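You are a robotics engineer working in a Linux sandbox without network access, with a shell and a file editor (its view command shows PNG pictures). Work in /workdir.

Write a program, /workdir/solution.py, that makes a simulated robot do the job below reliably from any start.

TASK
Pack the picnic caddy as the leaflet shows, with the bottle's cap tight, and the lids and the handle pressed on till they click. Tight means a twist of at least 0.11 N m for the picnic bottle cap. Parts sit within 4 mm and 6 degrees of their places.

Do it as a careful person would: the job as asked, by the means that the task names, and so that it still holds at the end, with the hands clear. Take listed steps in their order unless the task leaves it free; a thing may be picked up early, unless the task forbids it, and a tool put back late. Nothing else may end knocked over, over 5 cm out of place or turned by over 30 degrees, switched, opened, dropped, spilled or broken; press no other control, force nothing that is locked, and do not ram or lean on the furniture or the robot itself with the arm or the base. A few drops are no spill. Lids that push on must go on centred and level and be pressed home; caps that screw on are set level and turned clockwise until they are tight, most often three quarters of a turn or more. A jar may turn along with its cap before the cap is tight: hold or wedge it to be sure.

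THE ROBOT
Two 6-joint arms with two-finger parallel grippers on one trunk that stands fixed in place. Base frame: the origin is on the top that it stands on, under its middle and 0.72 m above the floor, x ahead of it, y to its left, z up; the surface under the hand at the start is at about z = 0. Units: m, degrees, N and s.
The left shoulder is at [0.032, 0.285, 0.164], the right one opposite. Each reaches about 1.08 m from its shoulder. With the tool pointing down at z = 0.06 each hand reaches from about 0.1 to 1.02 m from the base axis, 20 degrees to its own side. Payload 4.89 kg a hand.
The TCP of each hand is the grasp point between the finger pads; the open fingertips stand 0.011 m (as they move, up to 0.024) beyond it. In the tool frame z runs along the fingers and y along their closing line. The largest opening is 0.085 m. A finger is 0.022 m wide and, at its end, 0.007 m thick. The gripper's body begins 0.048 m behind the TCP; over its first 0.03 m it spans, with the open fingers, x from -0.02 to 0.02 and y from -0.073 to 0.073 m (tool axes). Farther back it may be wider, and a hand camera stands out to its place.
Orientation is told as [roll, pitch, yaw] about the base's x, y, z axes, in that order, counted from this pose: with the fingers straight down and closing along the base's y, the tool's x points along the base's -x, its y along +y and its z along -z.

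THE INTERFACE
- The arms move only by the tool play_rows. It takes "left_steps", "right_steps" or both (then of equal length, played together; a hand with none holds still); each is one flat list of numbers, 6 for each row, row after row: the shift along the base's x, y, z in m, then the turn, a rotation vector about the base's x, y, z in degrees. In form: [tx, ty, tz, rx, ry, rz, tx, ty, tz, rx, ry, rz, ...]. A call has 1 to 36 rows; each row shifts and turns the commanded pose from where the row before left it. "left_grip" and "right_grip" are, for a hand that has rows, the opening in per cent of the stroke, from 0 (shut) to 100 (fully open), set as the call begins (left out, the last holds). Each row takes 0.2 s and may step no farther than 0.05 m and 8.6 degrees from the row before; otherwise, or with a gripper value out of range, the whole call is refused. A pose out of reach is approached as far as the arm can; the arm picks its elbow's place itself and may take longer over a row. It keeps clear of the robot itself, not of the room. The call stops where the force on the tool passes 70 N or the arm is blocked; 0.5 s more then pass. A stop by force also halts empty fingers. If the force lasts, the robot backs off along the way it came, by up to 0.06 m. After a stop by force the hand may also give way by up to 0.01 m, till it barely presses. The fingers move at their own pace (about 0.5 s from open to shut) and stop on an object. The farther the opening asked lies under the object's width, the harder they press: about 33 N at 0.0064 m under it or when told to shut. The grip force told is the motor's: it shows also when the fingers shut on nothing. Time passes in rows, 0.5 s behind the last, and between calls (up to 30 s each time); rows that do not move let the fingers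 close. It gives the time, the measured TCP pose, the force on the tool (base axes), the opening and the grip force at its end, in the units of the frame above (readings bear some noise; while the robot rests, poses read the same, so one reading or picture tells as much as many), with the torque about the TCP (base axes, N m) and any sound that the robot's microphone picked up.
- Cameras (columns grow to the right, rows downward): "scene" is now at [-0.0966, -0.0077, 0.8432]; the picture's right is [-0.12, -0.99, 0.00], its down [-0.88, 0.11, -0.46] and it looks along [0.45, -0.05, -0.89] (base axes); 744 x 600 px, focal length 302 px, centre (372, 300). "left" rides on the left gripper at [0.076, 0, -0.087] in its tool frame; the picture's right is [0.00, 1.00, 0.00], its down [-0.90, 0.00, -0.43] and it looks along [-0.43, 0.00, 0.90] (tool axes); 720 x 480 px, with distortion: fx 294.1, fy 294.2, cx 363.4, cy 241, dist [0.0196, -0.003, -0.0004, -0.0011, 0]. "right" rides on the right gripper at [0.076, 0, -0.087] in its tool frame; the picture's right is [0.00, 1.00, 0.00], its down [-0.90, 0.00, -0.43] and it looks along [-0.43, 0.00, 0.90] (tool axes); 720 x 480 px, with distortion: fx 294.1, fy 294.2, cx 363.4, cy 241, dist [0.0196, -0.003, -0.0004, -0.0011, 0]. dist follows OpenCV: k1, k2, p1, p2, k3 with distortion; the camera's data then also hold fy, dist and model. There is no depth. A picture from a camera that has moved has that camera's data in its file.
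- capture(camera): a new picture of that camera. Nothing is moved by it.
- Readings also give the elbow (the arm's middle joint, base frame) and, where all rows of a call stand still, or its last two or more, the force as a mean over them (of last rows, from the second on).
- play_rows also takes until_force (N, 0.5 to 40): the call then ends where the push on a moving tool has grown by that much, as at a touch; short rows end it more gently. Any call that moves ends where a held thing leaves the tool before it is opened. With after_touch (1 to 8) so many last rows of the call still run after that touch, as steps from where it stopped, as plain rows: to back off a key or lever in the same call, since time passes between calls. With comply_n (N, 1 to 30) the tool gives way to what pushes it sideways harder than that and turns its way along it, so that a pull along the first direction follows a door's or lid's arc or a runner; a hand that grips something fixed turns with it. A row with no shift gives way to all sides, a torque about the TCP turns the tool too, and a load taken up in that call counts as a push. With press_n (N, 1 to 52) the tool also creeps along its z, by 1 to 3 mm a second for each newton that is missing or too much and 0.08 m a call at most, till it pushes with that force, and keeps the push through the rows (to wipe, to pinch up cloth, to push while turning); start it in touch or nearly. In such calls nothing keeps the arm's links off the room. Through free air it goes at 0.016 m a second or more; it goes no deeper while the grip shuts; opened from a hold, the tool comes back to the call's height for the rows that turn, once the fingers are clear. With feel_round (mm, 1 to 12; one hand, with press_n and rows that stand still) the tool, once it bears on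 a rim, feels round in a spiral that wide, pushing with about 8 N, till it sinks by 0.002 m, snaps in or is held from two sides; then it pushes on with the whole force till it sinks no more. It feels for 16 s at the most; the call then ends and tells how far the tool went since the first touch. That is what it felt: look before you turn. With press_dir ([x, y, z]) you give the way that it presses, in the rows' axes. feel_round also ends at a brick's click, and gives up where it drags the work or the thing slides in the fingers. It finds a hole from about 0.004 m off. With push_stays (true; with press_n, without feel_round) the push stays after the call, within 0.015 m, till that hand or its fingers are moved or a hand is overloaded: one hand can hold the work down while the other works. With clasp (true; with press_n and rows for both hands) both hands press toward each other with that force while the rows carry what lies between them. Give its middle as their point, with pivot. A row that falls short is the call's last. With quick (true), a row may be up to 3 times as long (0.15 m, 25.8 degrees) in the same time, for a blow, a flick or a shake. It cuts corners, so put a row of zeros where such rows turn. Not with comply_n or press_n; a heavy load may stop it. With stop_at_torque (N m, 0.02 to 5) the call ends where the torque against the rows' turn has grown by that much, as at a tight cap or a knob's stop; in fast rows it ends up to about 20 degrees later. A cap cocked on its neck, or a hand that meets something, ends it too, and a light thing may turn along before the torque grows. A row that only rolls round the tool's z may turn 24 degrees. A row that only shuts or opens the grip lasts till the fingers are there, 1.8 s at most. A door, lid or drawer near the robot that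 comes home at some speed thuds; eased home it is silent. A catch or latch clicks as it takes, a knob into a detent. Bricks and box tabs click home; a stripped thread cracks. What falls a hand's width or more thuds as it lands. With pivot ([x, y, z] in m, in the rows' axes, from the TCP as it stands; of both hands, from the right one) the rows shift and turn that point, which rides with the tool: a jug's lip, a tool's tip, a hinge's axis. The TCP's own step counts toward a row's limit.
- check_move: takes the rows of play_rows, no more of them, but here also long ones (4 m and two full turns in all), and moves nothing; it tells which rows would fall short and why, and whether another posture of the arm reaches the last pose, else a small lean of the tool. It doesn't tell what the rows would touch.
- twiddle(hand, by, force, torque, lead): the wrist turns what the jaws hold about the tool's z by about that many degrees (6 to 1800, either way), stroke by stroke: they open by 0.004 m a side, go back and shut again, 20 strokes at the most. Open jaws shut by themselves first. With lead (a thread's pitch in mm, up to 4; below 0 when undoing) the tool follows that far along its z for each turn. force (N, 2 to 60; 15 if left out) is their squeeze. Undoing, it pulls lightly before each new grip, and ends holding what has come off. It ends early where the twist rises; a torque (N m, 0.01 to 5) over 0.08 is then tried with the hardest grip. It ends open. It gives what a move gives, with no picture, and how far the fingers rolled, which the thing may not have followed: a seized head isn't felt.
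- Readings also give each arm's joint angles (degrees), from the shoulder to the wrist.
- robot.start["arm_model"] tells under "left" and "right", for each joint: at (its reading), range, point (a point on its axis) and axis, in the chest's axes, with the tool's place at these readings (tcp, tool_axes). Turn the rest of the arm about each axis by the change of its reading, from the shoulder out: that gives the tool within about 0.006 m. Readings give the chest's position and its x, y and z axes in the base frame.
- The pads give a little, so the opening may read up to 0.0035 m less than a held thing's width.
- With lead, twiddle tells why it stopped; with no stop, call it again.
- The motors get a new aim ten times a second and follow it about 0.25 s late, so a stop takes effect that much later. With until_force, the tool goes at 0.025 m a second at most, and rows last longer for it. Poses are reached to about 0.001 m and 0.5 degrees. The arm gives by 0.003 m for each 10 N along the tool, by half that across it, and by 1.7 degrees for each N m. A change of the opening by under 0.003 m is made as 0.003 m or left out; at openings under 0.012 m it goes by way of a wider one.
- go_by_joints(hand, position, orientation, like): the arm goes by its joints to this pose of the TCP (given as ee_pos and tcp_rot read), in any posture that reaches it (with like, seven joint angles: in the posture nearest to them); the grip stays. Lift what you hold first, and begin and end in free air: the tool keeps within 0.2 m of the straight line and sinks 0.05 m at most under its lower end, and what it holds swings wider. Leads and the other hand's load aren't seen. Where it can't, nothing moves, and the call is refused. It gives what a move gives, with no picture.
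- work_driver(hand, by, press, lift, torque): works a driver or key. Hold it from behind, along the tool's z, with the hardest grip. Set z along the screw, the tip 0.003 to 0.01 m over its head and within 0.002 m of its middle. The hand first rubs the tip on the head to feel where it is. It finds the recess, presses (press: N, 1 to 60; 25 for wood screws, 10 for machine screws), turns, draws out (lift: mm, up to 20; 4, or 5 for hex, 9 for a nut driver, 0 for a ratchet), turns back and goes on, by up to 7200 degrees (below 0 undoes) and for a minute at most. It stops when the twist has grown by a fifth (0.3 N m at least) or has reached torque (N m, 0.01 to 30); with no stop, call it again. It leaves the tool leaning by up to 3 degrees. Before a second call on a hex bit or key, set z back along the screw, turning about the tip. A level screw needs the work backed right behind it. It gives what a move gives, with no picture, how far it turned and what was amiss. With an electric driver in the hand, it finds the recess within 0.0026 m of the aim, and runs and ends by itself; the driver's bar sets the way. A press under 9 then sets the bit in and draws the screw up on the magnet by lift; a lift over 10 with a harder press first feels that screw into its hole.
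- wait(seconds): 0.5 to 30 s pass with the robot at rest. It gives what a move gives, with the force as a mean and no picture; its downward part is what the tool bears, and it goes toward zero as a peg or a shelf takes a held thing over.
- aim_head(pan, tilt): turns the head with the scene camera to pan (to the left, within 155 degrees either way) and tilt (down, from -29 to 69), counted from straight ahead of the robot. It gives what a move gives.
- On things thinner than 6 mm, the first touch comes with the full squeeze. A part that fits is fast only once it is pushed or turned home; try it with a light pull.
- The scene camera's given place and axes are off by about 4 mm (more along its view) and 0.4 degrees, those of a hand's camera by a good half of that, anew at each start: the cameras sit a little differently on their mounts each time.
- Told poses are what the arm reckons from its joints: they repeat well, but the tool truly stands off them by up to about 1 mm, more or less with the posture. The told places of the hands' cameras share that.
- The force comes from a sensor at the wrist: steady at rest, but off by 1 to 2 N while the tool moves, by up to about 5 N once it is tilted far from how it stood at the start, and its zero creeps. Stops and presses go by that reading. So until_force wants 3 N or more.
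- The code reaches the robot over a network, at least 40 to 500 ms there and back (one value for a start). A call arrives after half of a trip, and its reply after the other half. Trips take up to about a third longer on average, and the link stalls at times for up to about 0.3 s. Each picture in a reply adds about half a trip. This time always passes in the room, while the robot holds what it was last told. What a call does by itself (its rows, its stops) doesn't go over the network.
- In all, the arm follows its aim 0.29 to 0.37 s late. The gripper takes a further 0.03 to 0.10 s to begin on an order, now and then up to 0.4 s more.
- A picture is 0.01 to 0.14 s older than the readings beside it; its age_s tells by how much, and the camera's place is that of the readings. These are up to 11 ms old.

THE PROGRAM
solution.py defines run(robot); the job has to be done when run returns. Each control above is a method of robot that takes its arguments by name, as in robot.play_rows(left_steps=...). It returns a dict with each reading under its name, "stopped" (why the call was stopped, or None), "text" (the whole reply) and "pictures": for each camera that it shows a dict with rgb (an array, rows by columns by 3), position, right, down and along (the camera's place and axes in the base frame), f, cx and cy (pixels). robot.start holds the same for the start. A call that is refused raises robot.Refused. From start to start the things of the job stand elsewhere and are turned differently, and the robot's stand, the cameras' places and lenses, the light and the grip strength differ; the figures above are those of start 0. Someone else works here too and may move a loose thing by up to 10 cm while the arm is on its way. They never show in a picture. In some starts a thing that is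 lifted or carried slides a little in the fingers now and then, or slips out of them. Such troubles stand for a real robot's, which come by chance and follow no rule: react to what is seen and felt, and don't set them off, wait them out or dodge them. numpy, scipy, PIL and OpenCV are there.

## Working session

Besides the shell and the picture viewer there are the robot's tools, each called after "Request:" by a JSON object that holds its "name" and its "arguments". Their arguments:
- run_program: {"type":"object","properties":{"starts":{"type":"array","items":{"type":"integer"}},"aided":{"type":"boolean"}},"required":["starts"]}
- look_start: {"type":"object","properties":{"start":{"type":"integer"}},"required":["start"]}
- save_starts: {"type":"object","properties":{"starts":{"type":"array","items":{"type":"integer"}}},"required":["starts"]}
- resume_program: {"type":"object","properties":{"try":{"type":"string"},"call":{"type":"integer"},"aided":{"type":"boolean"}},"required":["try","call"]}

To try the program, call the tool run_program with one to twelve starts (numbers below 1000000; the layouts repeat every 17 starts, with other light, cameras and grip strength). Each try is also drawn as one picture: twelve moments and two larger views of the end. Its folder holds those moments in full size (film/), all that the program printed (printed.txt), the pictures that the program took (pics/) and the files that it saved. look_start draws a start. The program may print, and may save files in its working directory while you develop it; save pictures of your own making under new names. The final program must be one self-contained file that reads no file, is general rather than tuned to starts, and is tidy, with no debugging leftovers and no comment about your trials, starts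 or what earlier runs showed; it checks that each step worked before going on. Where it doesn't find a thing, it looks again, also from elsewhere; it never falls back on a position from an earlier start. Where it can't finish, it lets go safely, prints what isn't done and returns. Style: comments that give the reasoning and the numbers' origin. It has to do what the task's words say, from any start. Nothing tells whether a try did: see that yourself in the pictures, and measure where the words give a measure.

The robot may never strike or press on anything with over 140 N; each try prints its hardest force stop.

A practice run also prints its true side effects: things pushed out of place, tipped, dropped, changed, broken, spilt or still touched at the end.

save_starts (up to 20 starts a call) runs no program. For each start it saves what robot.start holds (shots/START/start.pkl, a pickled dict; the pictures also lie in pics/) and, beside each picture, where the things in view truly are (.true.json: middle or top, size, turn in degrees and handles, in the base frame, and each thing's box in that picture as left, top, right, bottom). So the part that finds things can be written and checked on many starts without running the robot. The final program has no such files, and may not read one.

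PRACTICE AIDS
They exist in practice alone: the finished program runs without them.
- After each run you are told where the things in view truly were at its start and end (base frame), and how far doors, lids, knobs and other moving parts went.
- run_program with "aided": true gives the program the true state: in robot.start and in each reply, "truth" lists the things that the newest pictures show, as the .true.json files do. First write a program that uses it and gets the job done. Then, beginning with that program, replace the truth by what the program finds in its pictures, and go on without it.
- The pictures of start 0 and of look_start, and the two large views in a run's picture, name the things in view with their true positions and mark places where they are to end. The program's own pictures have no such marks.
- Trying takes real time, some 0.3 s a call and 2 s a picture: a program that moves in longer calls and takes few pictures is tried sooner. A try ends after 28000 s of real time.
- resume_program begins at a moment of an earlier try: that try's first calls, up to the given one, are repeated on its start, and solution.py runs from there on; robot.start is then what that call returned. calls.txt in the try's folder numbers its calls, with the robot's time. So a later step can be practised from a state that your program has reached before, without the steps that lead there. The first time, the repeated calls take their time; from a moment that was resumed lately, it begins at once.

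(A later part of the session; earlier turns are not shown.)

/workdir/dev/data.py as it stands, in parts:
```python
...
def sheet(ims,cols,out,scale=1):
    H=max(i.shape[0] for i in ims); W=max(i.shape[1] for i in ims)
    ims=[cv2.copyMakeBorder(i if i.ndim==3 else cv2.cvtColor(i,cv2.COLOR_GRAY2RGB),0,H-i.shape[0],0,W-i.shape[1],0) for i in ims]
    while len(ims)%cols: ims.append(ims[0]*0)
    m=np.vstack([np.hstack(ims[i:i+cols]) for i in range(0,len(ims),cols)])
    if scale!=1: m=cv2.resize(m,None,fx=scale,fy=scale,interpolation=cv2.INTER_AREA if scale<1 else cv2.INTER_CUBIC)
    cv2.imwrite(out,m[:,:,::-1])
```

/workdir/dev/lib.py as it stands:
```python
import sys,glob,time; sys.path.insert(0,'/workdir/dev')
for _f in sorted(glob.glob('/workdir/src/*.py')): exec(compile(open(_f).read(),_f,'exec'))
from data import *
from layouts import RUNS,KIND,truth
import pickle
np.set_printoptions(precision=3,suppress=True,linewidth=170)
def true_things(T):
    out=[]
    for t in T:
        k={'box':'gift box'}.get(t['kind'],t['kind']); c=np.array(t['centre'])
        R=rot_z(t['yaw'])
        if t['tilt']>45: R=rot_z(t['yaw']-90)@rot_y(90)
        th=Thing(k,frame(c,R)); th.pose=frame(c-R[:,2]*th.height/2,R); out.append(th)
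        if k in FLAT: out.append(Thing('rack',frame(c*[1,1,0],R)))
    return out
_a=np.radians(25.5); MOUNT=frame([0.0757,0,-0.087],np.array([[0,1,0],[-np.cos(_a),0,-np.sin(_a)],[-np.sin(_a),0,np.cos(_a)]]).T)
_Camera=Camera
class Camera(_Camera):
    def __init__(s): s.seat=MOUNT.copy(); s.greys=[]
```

View /workdir/runs/042_start219/film.png

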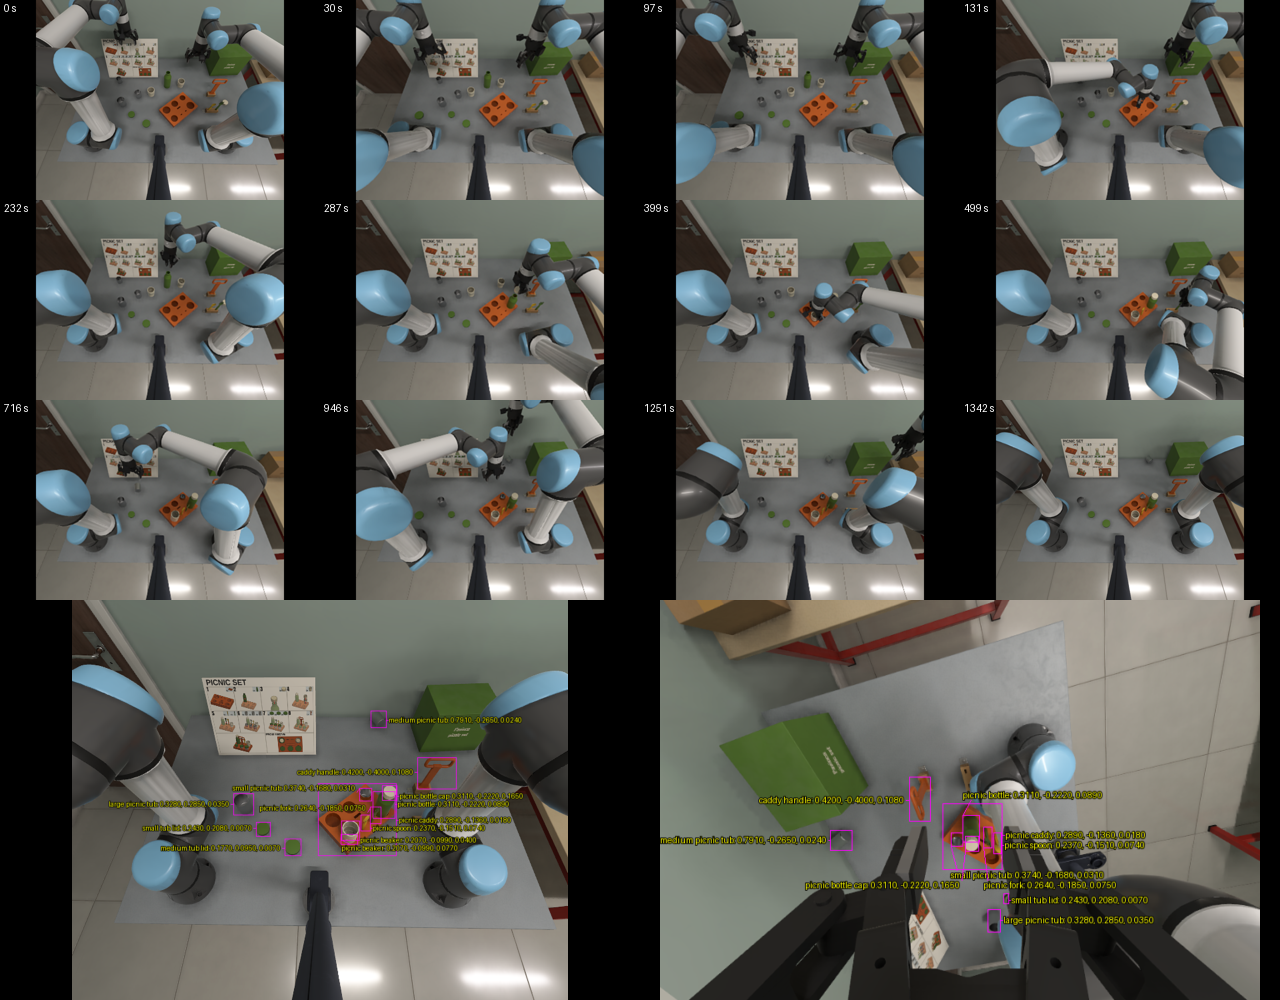

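```bash
cd /workdir; cmp solution.py /tmp/final_v2.py && echo same; ls runs/042_start219/pics | grep png | wc -l; grep -n capture runs/042_start219/calls.txt | tail -100 | awk '{printf "%s | ", $0} END {print ""}' | cut -c1-3000; cat dev/pics.py
```

```text
same
132
98:98 237.1 s capture | 100:100 238.9 s capture | 106:106 250.2 s capture | 108:108 253.2 s capture | 115:115 266.4 s capture | 119:119 273.1 s capture | 121:121 274.9 s capture | 127:127 287.6 s capture | 129:129 290.7 s capture | 136:136 301.9 s capture | 140:140 308.8 s capture | 142:142 310.7 s capture | 166:166 374.2 s capture | 170:170 382.1 s capture | 172:172 383.9 s capture | 178:178 394.3 s capture | 180:180 397.4 s capture | 187:187 410.6 s capture | 191:191 417.1 s capture | 193:193 418.9 s capture | 199:199 429.4 s capture | 201:201 432.5 s capture | 208:208 445.5 s capture | 212:212 451.5 s capture | 214:214 453.4 s capture | 221:221 471.7 s capture | 223:223 474.8 s capture | 230:230 488.1 s capture | 234:234 494.4 s capture | 236:236 496.2 s capture | 242:242 511.4 s capture | 244:244 514.5 s capture | 251:251 527.8 s capture | 256:256 541.2 s capture | 258:258 543.1 s capture | 264:264 555.1 s capture | 266:266 558.2 s capture | 273:273 571.4 s capture | 277:277 578.4 s capture | 279:279 580.2 s capture | 285:285 590.3 s capture | 288:288 595.9 s capture | 291:291 601.5 s capture | 295:295 635.9 s capture | 297:297 637.7 s capture | 305:305 661.5 s capture | 307:307 663.3 s capture | 313:313 672.5 s capture | 316:316 678.1 s capture | 319:319 683.7 s capture | 323:323 719.3 s capture | 325:325 721.1 s capture | 333:333 740.3 s capture | 336:336 745.9 s capture | 339:339 751.5 s capture | 344:344 794.2 s capture | 346:346 796.0 s capture | 353:353 807.1 s capture | 356:356 812.6 s capture | 359:359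 818.3 s capture | 362:362 852.2 s capture | 365:365 857.2 s capture | 368:368 862.2 s capture | 371:371 867.2 s capture | 374:374 900.5 s capture | 377:377 905.5 s capture | 380:380 910.5 s capture | 383:383 915.5 s capture | 386:386 948.7 s capture | 389:389 953.7 s capture | 392:392 958.7 s capture | 395:395 963.7 s capture | 398:398 997.4 s capture | 401:401 1002.4 s capture | 404:404 1007.4 s capture | 407:407 1012.4 s capture | 410:410 1045.8 s capture | 413:413 1050.7 s capture | 416:416 1055.7 s capture | 419:419 1060.7 s capture | 422:422 1094.5 s capture | 425:425 1099.5 s capture | 428:428 1104.5 s capture | 431:431 1109.4 s capture | 434:434 1142.8 s capture | 437:437 1147.8 s capture | 440:440 1152.8 s capture | 443:443 1157.8 s capture | 446:446 1191.3 s capture | 449:449 1196.3 s capture | 452:452 1201.3 s capture | 455:455 1206.3 s capture | 458:458 1240.8 s capture | 461:461 1245.8 s capture | 464:464 1250.8 s capture | 467:467 1255.8 s capture | 470:470 1289.2 s capture | 473:473 1294.2 s capture | 476:476 1299.1 s capture | 479:479 1304.1 s capture | 
# python pics.py RUN i j k .. : whole shots
from vis import *
D=pickle.load(open(f'/workdir/runs/{sys.argv[1]}/data.pkl','rb'))['shots']
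sheet([cv2.resize(cv2.imdecode(D[int(i)]['pic']['rgb'],1),None,fx=0.8,fy=0.8,interpolation=cv2.INTER_AREA) for i in sys.argv[2:]],2,'/tmp/a.png')
```

```bash
cd /workdir && cat src/80_table.py
```

```text
# ======================================================================================
# Keeping track of what is on the table
# ======================================================================================
TALL = ["caddy", "gift box", "leaflet", "bottle", "handle", "spoon", "fork"]
NEEDED = ["caddy"] + PARTS
LEAST_SHARE = 0.25  # of an outline, so much lies on edges where the thing truly is, and far less elsewhere
LOOKOUT = 0.37  # a hand so high clears the leaflet, the tallest thing, by 0.09 m


class Table:
    """Where the things are, as far as the cameras have shown, and how to get about among them."""

    def __init__(self, arms):
        self.arms = arms
        self.ground = None  # once surveyed: the outline within which there is table for sure
        self.loose = []  # whatever stands by itself
        self.packed = {}  # part: its pose in the caddy's frame
        self.fast = set()  # the packed parts that are screwed tight or clicked home
        self.fixtures = []  # racks and the wall
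        self.lost = []  # things that are not where they were, each with the seat it was bound for
        self.unsure = set()  # kinds that have fallen, and may now be upside down
        self.hold = None  # the part in a hand, if any
        self.tried = []  # the plans tried for the step at hand; after a setback others are preferred

    @property
    def things(self):
        return self.loose + (list(self.packed) if self.caddy else []) + self.fixtures

    @property
    def caddy(self):
        return next((thing for thing in self.loose if thing.kind == "caddy"), None)

    def packed_of(self, kind):
        return next((part for part in self.packed if part.kind == kind), None)

    def move_caddy(self, pose):
        self.caddy.pose = pose
        for part, seat in self.packed.items():
            part.pose = pose @ seat

    def put(self, part, pose):
        """Notes that the part is in the caddy, at this pose."""
        self.loose = [thing for thing in self.loose if thing is not part]
        part.pose, self.packed[part] = pose, np.linalg.inv(self.caddy.pose) @ pose
        self.unsure.discard(part.kind)

    def missing(self, kinds):
        """Those of the kinds, with their repeats, that are not accounted for."""
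        known = collections.Counter(thing.kind for thing in [*self.loose, *self.packed])
        return list((collections.Counter(kinds) - known).elements())

    def sweep(self, hand):
        """The judge of this hand's postures, with the part that it may hold."""
        load = self.hold.part if self.hold and self.hold.hand == hand else None
        skin = None if load is None else apply(self.hold.within, load.skin)
        things = [thing for thing in self.things if thing is not load]
        things += [Thing("shroud", thing.pose) for thing, _ in self.lost if thing.kind == "caddy"]
        return Sweep(hand, things, self.arms.capsules(hand), self.arms.opening(hand), skin)

    def go(self, hand, joints, *onward):
        """Moves the arm to these joint angles if there is a free way, and tells whether it did.
        The robot must also be willing to go on from there to any onward ones."""
        sweep = self.sweep(hand)
        if not np.isfinite(sweep.strain([joints])[0]):
            return False
        path = sweep.route(self.arms.joints(hand), joints, DETOURS)
        if path is None or not self.arms.allows(hand, np.vstack([path, *onward])):
            return False
        try:
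            self.arms.follow(sweep, path)
        finally:
            if self.hold:
                self.hold.track()
        return True

    def park(self, hand):
        """Folds the arm up out of the way, turned outward if there is room for its shoulder."""
        turn, roll = self.arms.joints(hand)[[0, 5]]
        return any(self.go(hand, posture(to, PARK_REACH, PARK_HEIGHT, roll))
                   for to in (min(turn, -20), min(turn, 0), turn))

    def look(self, hand):
        """A view to search in; a part in a hand is blanked out, since it will move on."""
        return self.arms.look(hand).without([self.hold.part] if self.hold else [])

    def look_round(self, hand, turn, reach, rolls):
        """Views from the lookout height, with the wrist rolled to each of these angles."""
        if abs(self.arms.joints(hand)[5] - rolls[-1]) < abs(self.arms.joints(hand)[5] - rolls[0]):
            rolls = rolls[::-1]
        return [self.look(hand) for roll in rolls if self.go(hand, posture(turn, reach, LOOKOUT, roll))]

    def look_over(self, hand, spot, heights):
        """Views of a spot from above, from as many sides as there are heights."""
        base = (ARM_BASE * MIRROR[hand])[:2]
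        away = spot[:2] - base
        spot = base + unit(away) * np.clip(np.linalg.norm(away), 0.3, 0.72)
        rolls = np.linspace(-120, 120, len(heights)) * (1 if self.arms.joints(hand)[5] < 0 else -1)
        views = []
        for height, roll in zip(heights, rolls):
            for z in (height, LOOKOUT, LOOKOUT + 0.07):  # higher where something is in the way
                joints, reachable = solve_joints(hand, frame([*spot, z], TOOL_DOWN))
                if reachable[0] and self.go(hand, np.r_[joints[0, :5], roll]):
                    views.append(self.look(hand))
                    break
        return views

    def take_in(self, kinds, views, manners=(STANDING, FALLEN), region=TABLE, eager=False):
        """Adds what the views show of the missing things of these kinds. The gift box is always
        looked for, since its green would pass for other things."""
        wanted = self.missing({"gift box": 1, **collections.Counter(kinds)})
        for thing in search(wanted, views, self.things, manners, region, eager):
            self.loose.append(thing)
            if thing.kind == "caddy":
                self.move_caddy(thing.pose)
            elif in_rack(thing):
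                rack = next((rack for rack in self.fixtures if abs(rack.pose - thing.pose)[:2, 3].max() < 0.012), None)
                if rack:  # it has fallen back into a slot that was measured from many more sides
                    thing.pose = shifted(rack.pose, RACK_FLOOR * UP)
                else:
                    self.fixtures.append(rack_of(thing))
            elif thing.kind in ENDS_ALIKE and not is_level(thing.pose):
                self.unsure.add(thing.kind)

    def lose(self, thing, reason, seat=None):
        """Gives up a thing's place; the search for it will begin where it was last. One that
        was on its way to a seat has fallen."""
        self.lost.append((thing, seat))
        self.packed.pop(thing, None)
        self.loose = [other for other in self.loose if other is not thing]
        if seat and thing.kind in ENDS_ALIKE:
            self.unsure.add(thing.kind)
        return Setback(f"the {thing.kind} {reason}")

    def see_loose(self, view, part):
        """Corrects a loose part's pose from a close view. A wide search can take one edge of a
        rim for the other, so a narrow one competes with it. In a wide slot a part leans either way."""
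        others = [thing for thing in self.things if thing is not part]
        starts = [part.pose @ nudge(np.array([0, 0, 0, lean, 0, 0])) for lean in ([0, -6, 6] if in_rack(part) else [0])]
        pose, share, _ = max((settle(Thing(part.kind, start), [view], others, reaches) for start in starts
                              for reaches in ((10, 6, 3, 2, 1.5), (3, 2, 1.5))), key=lambda found: found[1])
        # In a slot nobody can push it about, and edge on it hardly shows; the fingers will tell.
        if share < LEAST_SHARE and not in_rack(part):
            raise self.lose(part, "is not where it was")
        if share > LEAST_SHARE / 2:
            part.pose = pose

    def see_packed(self, views, part):
        """Corrects a packed part's pose from close views, and tells whether they show it."""
        doubt = [1.5, 1.5, 0.3, 0.2, 0.2, 0] if part.is_round else [0.3, 0.3, 0.3, 1.5, 0.3, 1]
        pose, share, count = fit(part, views, self.things, doubt, (5, 3, 2, 1.5))
        # Steel mirrors the caddy: little of its outline shows, and the middle of its well is the better guess.
        if share > LEAST_SHARE and count > 40 and part.kind not in TUBS:
            self.put(part, pose)
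        return share > LEAST_SHARE / 2 and count > 20

    def see_caddy(self, view):
        """Corrects the caddy's pose from a close view, if that shows enough of it: the camera of a
        hand that leans far may look past it. Half a well's rim has 16 points."""
        pose, share, count = fit(self.caddy, [view], self.things, [3, 3, 0.5, 0, 0, 1.5], (8, 5, 3, 2, 1.5))
        if share < 0.4 and count > 30:
            raise self.lose(self.caddy, "is not where it was")
        if share >= 0.4 and count > 12:
            self.move_caddy(pose)

    def fell_home(self, kind, seat, views):
        """Notes a part that has fallen straight into its seat. Sunk in, it mostly escapes the search."""
        found = [thing for thing in self.loose if thing.kind == kind and seat.holds(thing)]
        if found or kind in self.missing(PARTS):
            part = found[0] if found else Thing(kind, seat.pose)
            if found or self.see_packed(views, part):
                self.put(part, seat.pose)

    def check_neighbours(self, spot, views):
        """What fell or was pushed may have moved the parts round it; those are given up too."""
        for part in list(self.loose):
            if part.kind in PARTS and not in_rack(part) and np.linalg.norm((part.middle - spot)[:2]) < 0.16:
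                _, share, count = settle(part, views, self.things, (3, 2, 1.5))
                if count > 60 and share < 0.8 * LEAST_SHARE:
                    self.lose(part, "has been pushed")

    def find(self, kinds):
        """Looks for what is lost, first round where it was last, and then for whatever else of
        these kinds is missing."""
        views = []
        while self.lost:
            thing, seat = self.lost[0]
            region = thing.middle[:2] + np.array([[-0.2], [0.2]])
            manners = (STANDING, FALLEN, ASKEW) if thing.kind in PARTS else (STANDING,)
            hands = sorted(HANDS, key=lambda hand: np.linalg.norm(self.arms.tool(hand)[:3, 3] - thing.middle))
            for hand in hands:
                if thing.kind in self.missing(NEEDED):
                    views += self.look_over(hand, thing.middle, (0.25, 0.3, 0.25))
                    if len(self.lost) == 1:
                        self.check_neighbours(thing.middle, views)
                    # What has fallen is sure to be near, so at the last a half hidden find will do.
                    self.take_in(NEEDED, views, manners, region, eager=bool(seat) and hand == hands[-1])
                    if seat and seat.final and self.caddy:
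                        self.fell_home(thing.kind, seat, views)
            self.lost.pop(0)
        self.look_further(kinds, views)
        if self.missing(kinds):
            raise Impasse("cannot find the " + ", the ".join(self.missing(kinds)))

    def first_survey(self):
        """Finds the tall things, learns how each camera sits, then finds all the rest."""
        for hand in HANDS:
            tool = self.arms.tool(hand)
            self.arms.straight(hand, shifted(tool, max(LOOKOUT - tool[2, 3], 0) * UP), 0.03, STROKE)
        # A swinging shoulder would knock the bottle or the cutlery over, so the arms keep their
        # first joint still until it is known where those stand.
        views = []
        for hand in HANDS:
            own = self.look_round(hand, self.arms.joints(hand)[0], 0.36, (-150, -50, 50, 150))
            if own:
                place_camera_by_fingers(own)
            views += own
        self.take_in(TALL, views)
        views += self.look_further(["caddy", "leaflet", "bottle", "spoon", "fork"], views)
        if self.caddy is None:
            raise Setback("the caddy is nowhere to be seen")
        for hand in sorted(HANDS, key=lambda hand: -self.arms.joints(hand)[0]):
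            close = self.look_over(hand, self.caddy.middle, (0.14, 0.28, 0.2))
            own = [view for view in views if view.camera is self.arms.cameras[hand]] + close
            self.caddy.pose = fit(self.caddy, own, self.things, [3, 3, 0, 0, 0, 1], (8, 5, 3, 2, 1.5, 1.5),
                                  calibrate=True)[0]
            views += close + self.look_round(hand, 0, 0.36, (-130, 0, 130))
        self.loose, self.fixtures = [], []  # with the cameras' seats known, all is measured afresh
        everything = ["gift box", "leaflet"] + NEEDED
        self.take_in(everything, views)
        self.look_further(everything, views)
        # The table reaches at least as far as its things and the robot's footings; the wall and the
        # next bench lie beyond.
        points = np.vstack([apply(thing.pose, thing.skin) for thing in self.things] + [ends for ends, _ in FOOTINGS])
        self.fixtures += [Thing("wall", frame([points[:, 0].max() + 0.02, 0, 0])),
                          Thing("next bench", frame([0.3, min(points[:, 1].min(), ARM_BASE[1] - 0.15) - 0.4, 0]))]
        self.ground = cv2.convexHull(points[:, :2].astype(np.float32))

    def look_further(self, kinds, views=()):
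        """Looks from one place after another, those first that swing a shoulder least, until
        nothing of these kinds is missing. Gives the new views."""
        stations = [(hand, turn, reach) for hand in HANDS
                    for turn, reach in ((0, 0.36), (35, 0.4), (-35, 0.4), (10, 0.62), (-75, 0.36))]
        new = []
        while stations and self.missing(kinds):
            hand, turn, reach = min(stations, key=lambda at: abs(at[1] - self.arms.joints(at[0])[0]) + abs(at[1]) / 2)
            stations.remove((hand, turn, reach))
            more = self.look_round(hand, turn, reach, (-150, -50, 50, 150))
            if more:
                new += more
                self.take_in(kinds, [*views, *new])
        if self.missing(kinds):
            self.take_in(kinds, [*views, *new], eager=True)
        return new
```

```bash
cd /workdir && ls runs/042_start219/pics | grep png | sed -n 68,132p | tr '\n' ' '; sed -n 276,362p runs/042_start219/calls.txt | awk '{printf "%s:%s:%s ", $1,$2,substr($4,1,5)} END {print ""}'; cat dev/vis.py | head -40
```

```text
299_left.png 302_left.png 309_left.png 313_left.png 315_left.png 322_left.png 325_left.png 328_left.png 333_left.png 335_left.png 343_right.png 345_right.png 352_right.png 355_right.png 358_right.png 363_right.png 365_right.png 373_right.png 376_right.png 379_right.png 385_left.png 387_left.png 394_left.png 397_left.png 400_left.png 404_right.png 407_right.png 410_right.png 413_right.png 417_right.png 420_right.png 423_right.png 426_right.png 430_left.png 433_left.png 436_left.png 439_left.png 443_left.png 446_left.png 449_left.png 452_left.png 455_left.png 459_left.png 462_left.png 465_left.png 468_right.png 471_right.png 474_right.png 478_right.png 481_left.png 484_left.png 487_left.png 490_left.png 494_left.png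 497_left.png 500_left.png 503_left.png 506_right.png 509_right.png 513_right.png 516_right.png 519_right.png 522_right.png 525_right.png 528_right.png 276:578.2:play_ 277:578.4:captu 278:580.0:play_ 279:580.2:captu 280:583.0:play_ 281:584.7:play_ 282:586.2:play_ 283:586.5:check 284:590.1:play_ 285:590.3:captu 286:590.6:check 287:595.7:play_ 288:595.9:captu 289:596.2:check 290:601.3:play_ 291:601.5:captu 292:633.2:play_ 293:633.4:check 294:635.7:play_ 295:635.9:captu 296:637.5:play_ 297:637.7:captu 298:639.8:play_ 299:644.0:play_ 300:645.9:play_ 301:653.1:play_ 302:654.8:play_ 303:655.0:check 304:661.3:play_ 305:661.5:captu 306:663.1:play_ 307:663.3:captu 308:666.2:play_ 309:667.6:play_ 310:669.8:play_ 311:670.0:check 312:672.3:play_ 313:672.5:captu 314:672.8:check 315:677.9:play_ 316:678.1:captu 317:678.4:check 318:683.5:play_ 319:683.7:captu 320:715.6:play_ 321:715.8:check 322:719.1:play_ 323:719.3:captu 324:720.9:play_ 325:721.1:captu 326:724.2:play_ 327:725.6:play_ 328:728.1:play_ 329:728.8:check 330:735.3:play_ 331:735.5:check 332:740.1:play_ 333:740.3:captu 334:740.7:check 335:745.8:play_ 336:745.9:captu 337:746.3:check 338:751.3:play_ 339:751.5:captu 340:785.9:play_ 341:787.7:play_ 342:787.9:check 343:794.0:play_ 344:794.2:captu 345:795.8:play_ 346:796.0:captu 347:799.0:play_ 348:800.5:play_ 349:802.0:play_ 350:804.0:play_ 351:804.2:check 352:806.9:play_ 353:807.1:captu 354:807.4:check 355:812.5:play_ 356:812.6:captu 357:813.0:check 358:818.1:play_ 359:818.3:captu 360:848.5:check 361:852.0:play_ 362:852.2:captu 
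from lib import *
def tool_of(st,h): return frame(st[h+'_ee_pos'],Rotation.from_euler('xyz',st[h+'_tcp_rot'],degrees=True).as_matrix()@TOOL_DOWN)
def mkview(s,cams):
    st=s['state']; h=s['cam']; q={a:np.delete(st[a+'_joint angles'],2) for a in HANDS}
    v=View(cams[h],s['pic'],tool_of(st,h),st[h+'_grip_width'],POST+arm_capsules(OTHER[h],q[OTHER[h]])+arm_capsules(h,q[h])[:4]); v.hand=h; v.raw=s['pic']['rgb']; return v
def survey_views(i):
    cams={h:Camera() for h in HANDS}
    return [mkview(s,cams) for s in load(RUNS[i])['shots'] if s['tag']=='survey' and s['cam']!='scene']
def overlay(v,things,sc=2,crop=None,only=None,mask=True):
    im=np.clip(v.rgb*130,0,255).astype(np.uint8)
    if mask: im[v.free_depth<5]=im[v.free_depth<5]*0.7+[0,0,50]
    im=cv2.resize(im,None,fx=sc,fy=sc,interpolation=cv2.INTER_CUBIC)
    for t in (only or things):
        if t.kind not in COLOUR_OF: continue
        P,px,n,seen=(a[0] for a in drawn(v,t.kind,t.pose[None]))
        if seen.sum(): seen[seen]=~hidden(apply(t.pose,P[seen]),v.pose[:3,3],things)
        for p,m in zip(px[seen],n[seen]):
            a=(p+0.5)*sc-0.5; cv2.line(im,(a*16).astype(int),((a+4*m)*16).astype(int),(255,0,255),1,cv2.LINE_AA,4)
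    if crop is not None:
        c,w,h=crop; p=(v.project(np.array(c))[0]*sc).astype(int); x=np.clip(p[0]-w//2,0,im.shape[1]-w); y=np.clip(p[1]-h//2,0,im.shape[0]-h); im=im[y:y+h,x:x+w]
    return im
if __name__=='__main__':
    i=int(sys.argv[1]); V=survey_views(i); T=true_things(truth(i)); C=[t for t in T if t.kind=='caddy'][0]
    for h in HANDS:
        t0=time.time(); P,s,n=fit(C,[v for v in V if v.hand==h],T,[10,10,0,0,0,3],(8,4,2,1.5),calibrate=True); print(h,P[:3,3],yaw_of(P),s,n,time.time()-t0)
    for t in T:
        if t.kind in COLOUR_OF:
            t0=time.time(); P,s,n=fit(t,V,T,[5,5,0,0,0,3]); r=rough_scores(t.kind,P[None],V,1.5,1)[0]
            print(f'{t.kind:12s}',(P[:3,3]-t.pose[:3,3])*1000,f'{wrap(yaw_of(P)-yaw_of(t.pose)):.1f} share {s:.2f} n {n} rough {r:.2f} t {time.time()-t0:.2f}'); t.pose=P
    sheet([overlay(V[k],T) for k in (1,4)],1,'/tmp/a.png')
```

```bash
cd /workdir && cat > dev/sheet.py <<'E'
# python sheet.py RUN cols scale name..
import sys,cv2,numpy as np,glob
run,cols,sc=sys.argv[1],int(sys.argv[2]),float(sys.argv[3])
ims=[]
for n in sys.argv[4:]:
    im=cv2.resize(cv2.imread(glob.glob(f'/workdir/runs/{run}/pics/{n}_*.png')[0]),None,fx=sc,fy=sc,interpolation=cv2.INTER_AREA)
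    cv2.putText(im,n,(5,20),0,0.7,(0,255,255),2); ims.append(im)
while len(ims)%cols: ims.append(ims[0]*0)
cv2.imwrite('/tmp/a.png',np.vstack([np.hstack(ims[i:i+cols]) for i in range(0,len(ims),cols)]))
E
python dev/sheet.py 042_start219 3 0.7 315 322 335 345 352 365 373 376 379 387 394 397
```

```text
(no output)
```

View /tmp/a.png

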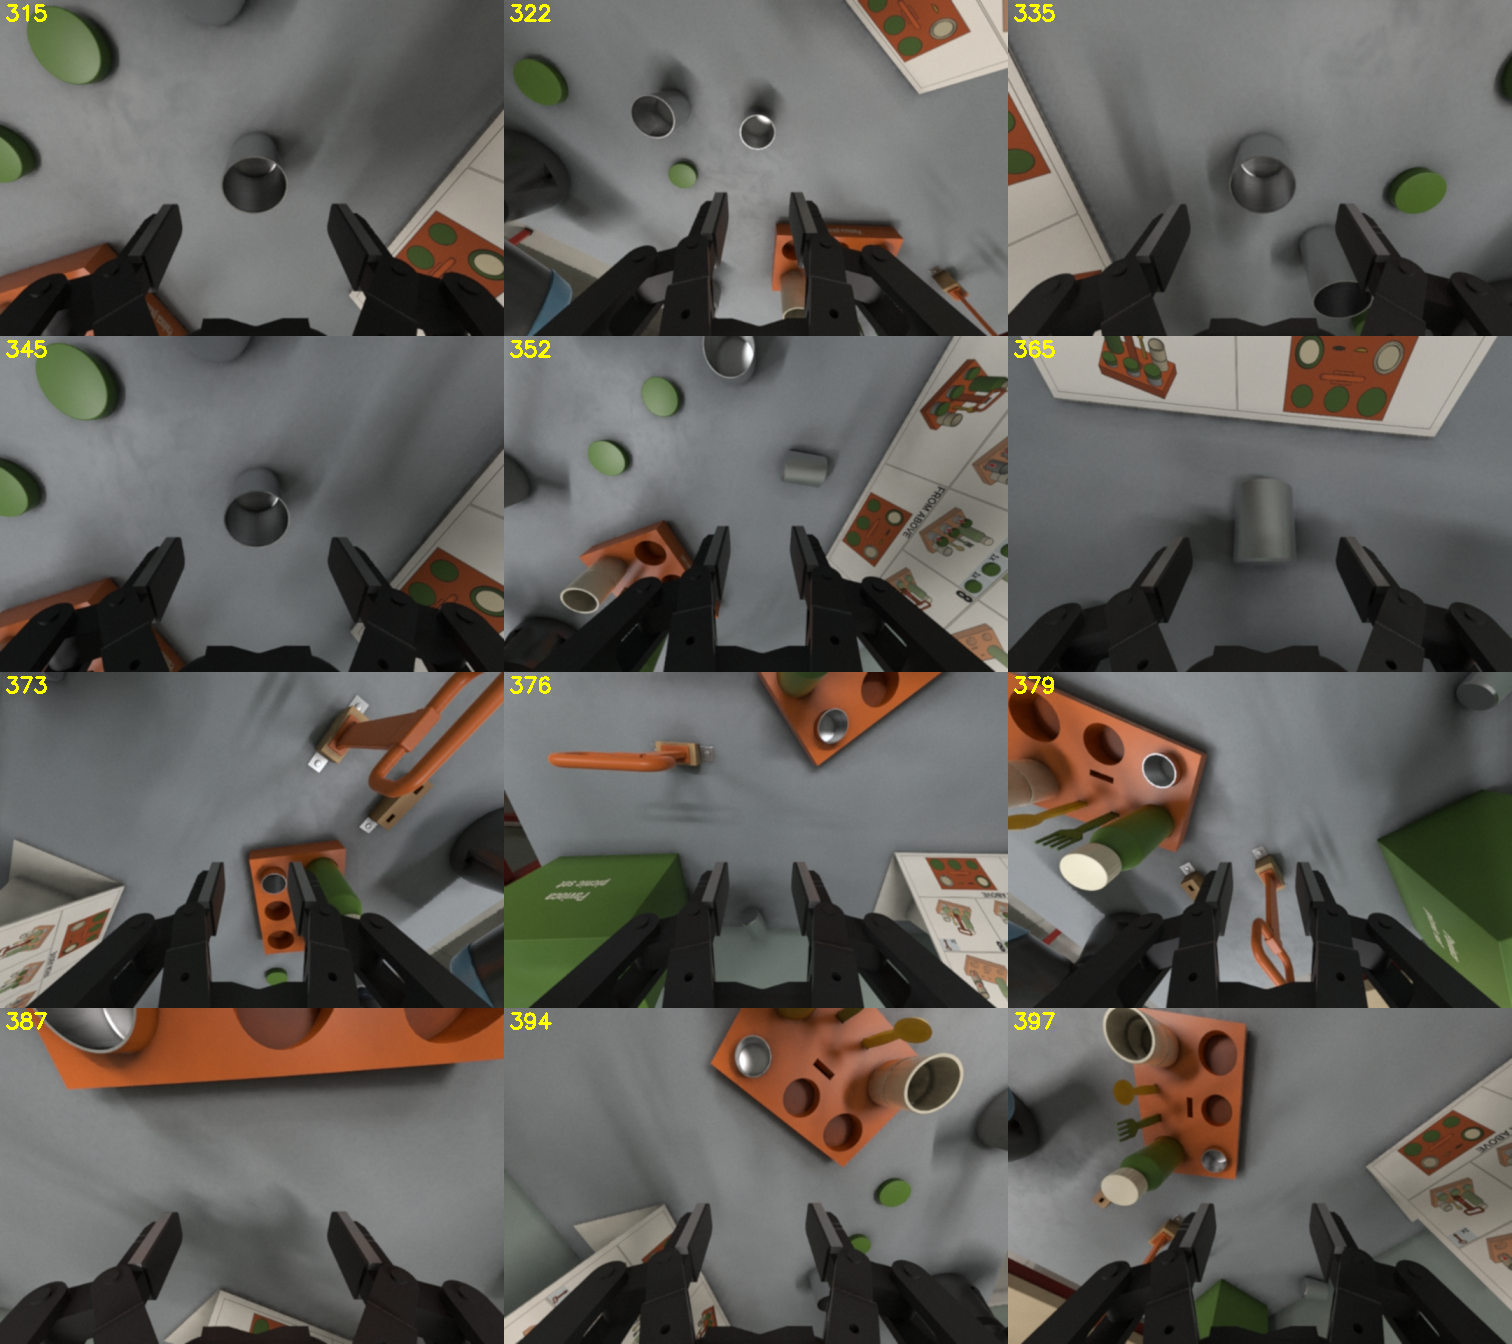

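```bash
cd /workdir && cat src/60_find.py
```

```text
# ======================================================================================
# Finding things on the table
# ======================================================================================
TABLE = np.array([[-0.1, -0.9], [0.85, 0.9]])  # corners of what the arms can reach and see
RACK_FLOOR = 0.005  # flat parts stand so high in their racks


# A thing stands as it was laid out, has fallen over on the table, or lies on or against other things.
STANDING, FALLEN, ASKEW = range(3)


def resting_poses(kind, manner):
    """The poses in which a thing may rest in this manner, with its middle over the origin."""
    thing = Thing(kind, np.eye(4))

    def on_table(tilt, roll):
        axes = rot_y(tilt) @ rot_z(roll)
        return frame(-(thing.skin @ axes[2]).min() * UP - thing.height / 2 * axes[:, 2] * [1, 1, 0], axes)

    faces = [90, -90] if kind == "spoon" else [-90]  # the others look the same with their back up
    if manner == STANDING:
        return [frame(RACK_FLOOR * UP * (kind in FLAT))]
    if manner == FALLEN:  # at the slope that brings its weight lowest; a beaker may also stand on its rim
        lying = [min((on_table(tilt, face) for tilt in np.arange(80, 100, 0.5)),
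                     key=lambda pose: apply(pose, 0.42 * thing.height * UP)[2]) for face in faces]
        return [on_table(180, 0)] * (kind == "beaker") + lying
    tilts = np.arange(0, 91 if kind in ENDS_ALIKE else 121, 15)  # a short fall does not stand a thing on its head
    return [shifted(on_table(tilt, face), rise * UP) for tilt in tilts for face in faces
            for rise in np.arange(0, 0.08, 0.009)]  # up to the top of a packed tub


def placed(rests, spots):
    """The poses at the spots (x, y, yaw, index of the resting pose)."""
    poses = np.tile(np.eye(4), (len(spots), 1, 1))
    poses[:, :3, :3] = Rotation.from_euler("z", spots[:, 2:3], degrees=True).as_matrix()
    poses[:, :2, 3] = spots[:, :2]
    return poses @ np.array(rests)[spots[:, 3].astype(int)]


def in_rack(part):
    return part.kind in FLAT and lean_of(part.pose) < 10 and part.pose[2, 3] < 2 * RACK_FLOOR


def rack_of(part):
    return Thing("rack", frame(part.pose[:3, 3] * [1, 1, 0], rot_z(yaw_of(part.pose))))


def settle(thing, views, things, reaches, askew=False):
    """Fits a thing that can only slide about, or has some play in its rack, or may lie anyhow."""
    if askew:
        pose, share, count = fit(thing, views, things, [6, 6, 6, 8, 8, 8], reaches, frame(thing.middle))
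        if is_level(pose):  # then it stands on something flat, and is quite level
            pose[:3, :3] = Rotation.align_vectors(np.sign(pose[2, 2]) * UP, pose[:3, 2])[0].as_matrix() @ pose[:3, :3]
        return pose, share, count
    if in_rack(thing):
        # A single view is that of the hand about to take it, edge on: it tells nothing sideways.
        sideways = 6.0 if len(views) > 1 else 0.0
        return fit(thing, views, things + [rack_of(thing)], [sideways, 4, 0, 1.5, sideways / 8, 3], reaches)
    turn = 0.0 if thing.is_round and is_level(thing.pose) else 6.0
    return fit(thing, views, things, [6, 6, 0, 0, 0, turn], reaches, frame(thing.middle))


def room_at(points, things, far=0.1):
    """How far each point is from the nearest of the things and of the robot's footings."""
    return np.min([thing.distance(points, far) for thing in things]
                  + [capsule_distance(points, *footing) for footing in FOOTINGS], axis=0)


def likely_middles(kind, middles, views, things):
    """Which of the points are free and have this kind's colour in most of the views that show them."""
    votes, seen = np.zeros(len(middles)), np.zeros(len(middles))
    for view in views:
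        pixels, depths = view.project(middles)
        shows = view.shows(pixels, depths) & (depths < FAR)
        votes += shows * view.coloured(kind, pixels, 4)
        seen += shows
    return (room_at(middles, things) > 0.003) & (seen > 0) & (votes > 0.55 * seen)


def table_round(thing, views):
    """From 0 to 1, how surely the grey table is all round a thing. True finds have it on 80 % and
    more of a ring round them; the room's own cream and grey lines, beyond the table, on 50 % at most."""
    ring = ring_edge(thing.middle * [1, 1, 0], thing.bound + 0.025, UP, 24)[:, 0]
    grey = seen = 3.0  # what is hidden may well be table
    for view in views:
        pixels, depths = view.project(ring)
        shows = view.shows(pixels, depths) & (depths < FAR)
        grey, seen = grey + (shows * view.coloured("table", pixels)).sum(), seen + shows.sum()
    return np.interp(grey / seen, (0.3, 0.7), (0, 1))


def candidates(kind, manner, views, things, region):
    """Where in the region a thing of this kind may rest, as (score, thing), from a coarse grid
    of spots, a finer one round the best of these and a fit at the best of those."""
    rests = resting_poses(kind, manner)
    models = [Thing(kind, rest) for rest in rests]
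    step = np.clip(models[0].bound / 9, 0.007, 0.02)
    grid = np.stack(np.meshgrid(*(np.arange(low, high, step) for low, high in region.T)), -1).reshape(-1, 2)
    turning = manner != STANDING or not models[0].is_round
    extent = np.linalg.norm(apply(rests[-1], models[0].skin)[:, :2], axis=1).max()
    turn = min(np.degrees(step / extent), 20) if turning else 360.0
    # Of a part that looks the same from behind, the side toward the robot is taken as its front.
    yaws = np.arange(-180, 180 if manner != STANDING or kind == "caddy" else 0, turn)
    spots = []
    for index, model in enumerate(models):
        middles = np.c_[grid, np.full(len(grid), model.middle[2])]
        likely = likely_middles(kind, middles, views, things)
        if manner == ASKEW:  # something has to hold it up
            likely &= np.any([thing.distance(middles) < model.bound for thing in things], axis=0)
        spots += [np.c_[grid[likely], np.tile([yaw, index], (likely.sum(), 1))] for yaw in yaws]
    spots = np.vstack(spots)
    if len(spots) == 0:
        return []
    blur = 3 if step < 0.012 else 6
    scores = np.concatenate([rough_scores(kind, placed(rests, batch), views, blur, 4)
                             for batch in np.array_split(spots, len(spots) // 50000 + 1)])
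    around = np.array(list(itertools.product((-1, 0, 1), (-1, 0, 1), (-1, 0, 1) if turning else (0,), (0,))))
    spots = (spots[np.argsort(-scores)[:120], None] + around * [step, step, turn, 0] / 3).reshape(-1, 4)
    poses = placed(rests, spots)
    scores = rough_scores(kind, poses, views, blur // 2 + 1, 2)
    found = []
    while len(found) < 5 and scores.max() > 0.15:
        best = scores.argmax()
        thing = Thing(kind, poses[best])
        thing.pose, share, count = settle(thing, views, things, (blur + 2, 3, 2, 1.5), manner == ASKEW)
        if kind in PALE and manner != ASKEW:
            share *= table_round(thing, views)
        found.append((share * count / (count + 70), thing))  # one view shows some 70 points, and may mislead
        apart = abs(poses - poses[best])
        scores[(apart[:, :3, 3].max(1) < 0.015) & (apart[:, :3, :3].max((1, 2)) < 0.5)] = 0
    return found


def overlap(first, second):
    points = np.vstack([apply(first.pose, first.skin), first.middle])
    return second.distance(points).min() < -0.003 or first.distance(second.middle[None]).min() < 0


# Things that can be taken for one another compete; the boldest come first and explain away
# edges that would mislead the search for the faint steel tubs.
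RIVALS = [("caddy",), ("gift box",), ("leaflet",), ("bottle",), ("handle",), ("spoon",), ("fork",),
          ("beaker", "cap"), LIDS, TUBS]
# Things in good view score over 0.5 and half hidden ones over 0.3. Chance edges stay under 0.25,
# but the room's own cream and grey lines (door frame, skirting, tiles) come up to 0.42.
LEAST_SCORE, SURE_SCORE = 0.28, 0.45


def search(wanted, views, things, manners, region=TABLE, eager=False):
    """Looks for things of the wanted kinds (a list, with repeats) and gives those it finds. The
    less usual manners of resting are only tried while there is no sure find. A pale
    thing has to be a sure find, unless the search is eager."""
    wanted, found = list(wanted), []
    for kinds in RIVALS:
        offers = []
        for manner, kind in itertools.product(manners, kinds):
            sure = sum(score > SURE_SCORE and thing.kind == kind for _, score, thing in offers)
            if wanted.count(kind) > sure and (manner == STANDING or kind in PARTS):
                # The known things are blanked out, but for the caddy where something may lie on it.
                known = [thing for thing in things + found if manner != ASKEW or thing.kind != "caddy"]
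                spots = candidates(kind, manner, [view.without(known) for view in views], things + found, region)
                # Free to lie anyhow, a model fits a little better by that alone.
                offers += [(score * (0.85 if manner == ASKEW else 1), score, thing) for score, thing in spots]
        least = SURE_SCORE if kinds[0] in PALE and not eager else LEAST_SCORE
        for _, score, thing in sorted(offers, key=lambda offer: -offer[0]):
            hollow = ("caddy", "rack") if thing.kind in FLAT else ("caddy",)
            solid = [other for other in things + found if other.kind not in hollow]
            if score > least and thing.kind in wanted and not any(overlap(thing, other) for other in solid):
                wanted.remove(thing.kind)
                found.append(thing)
    return found
```

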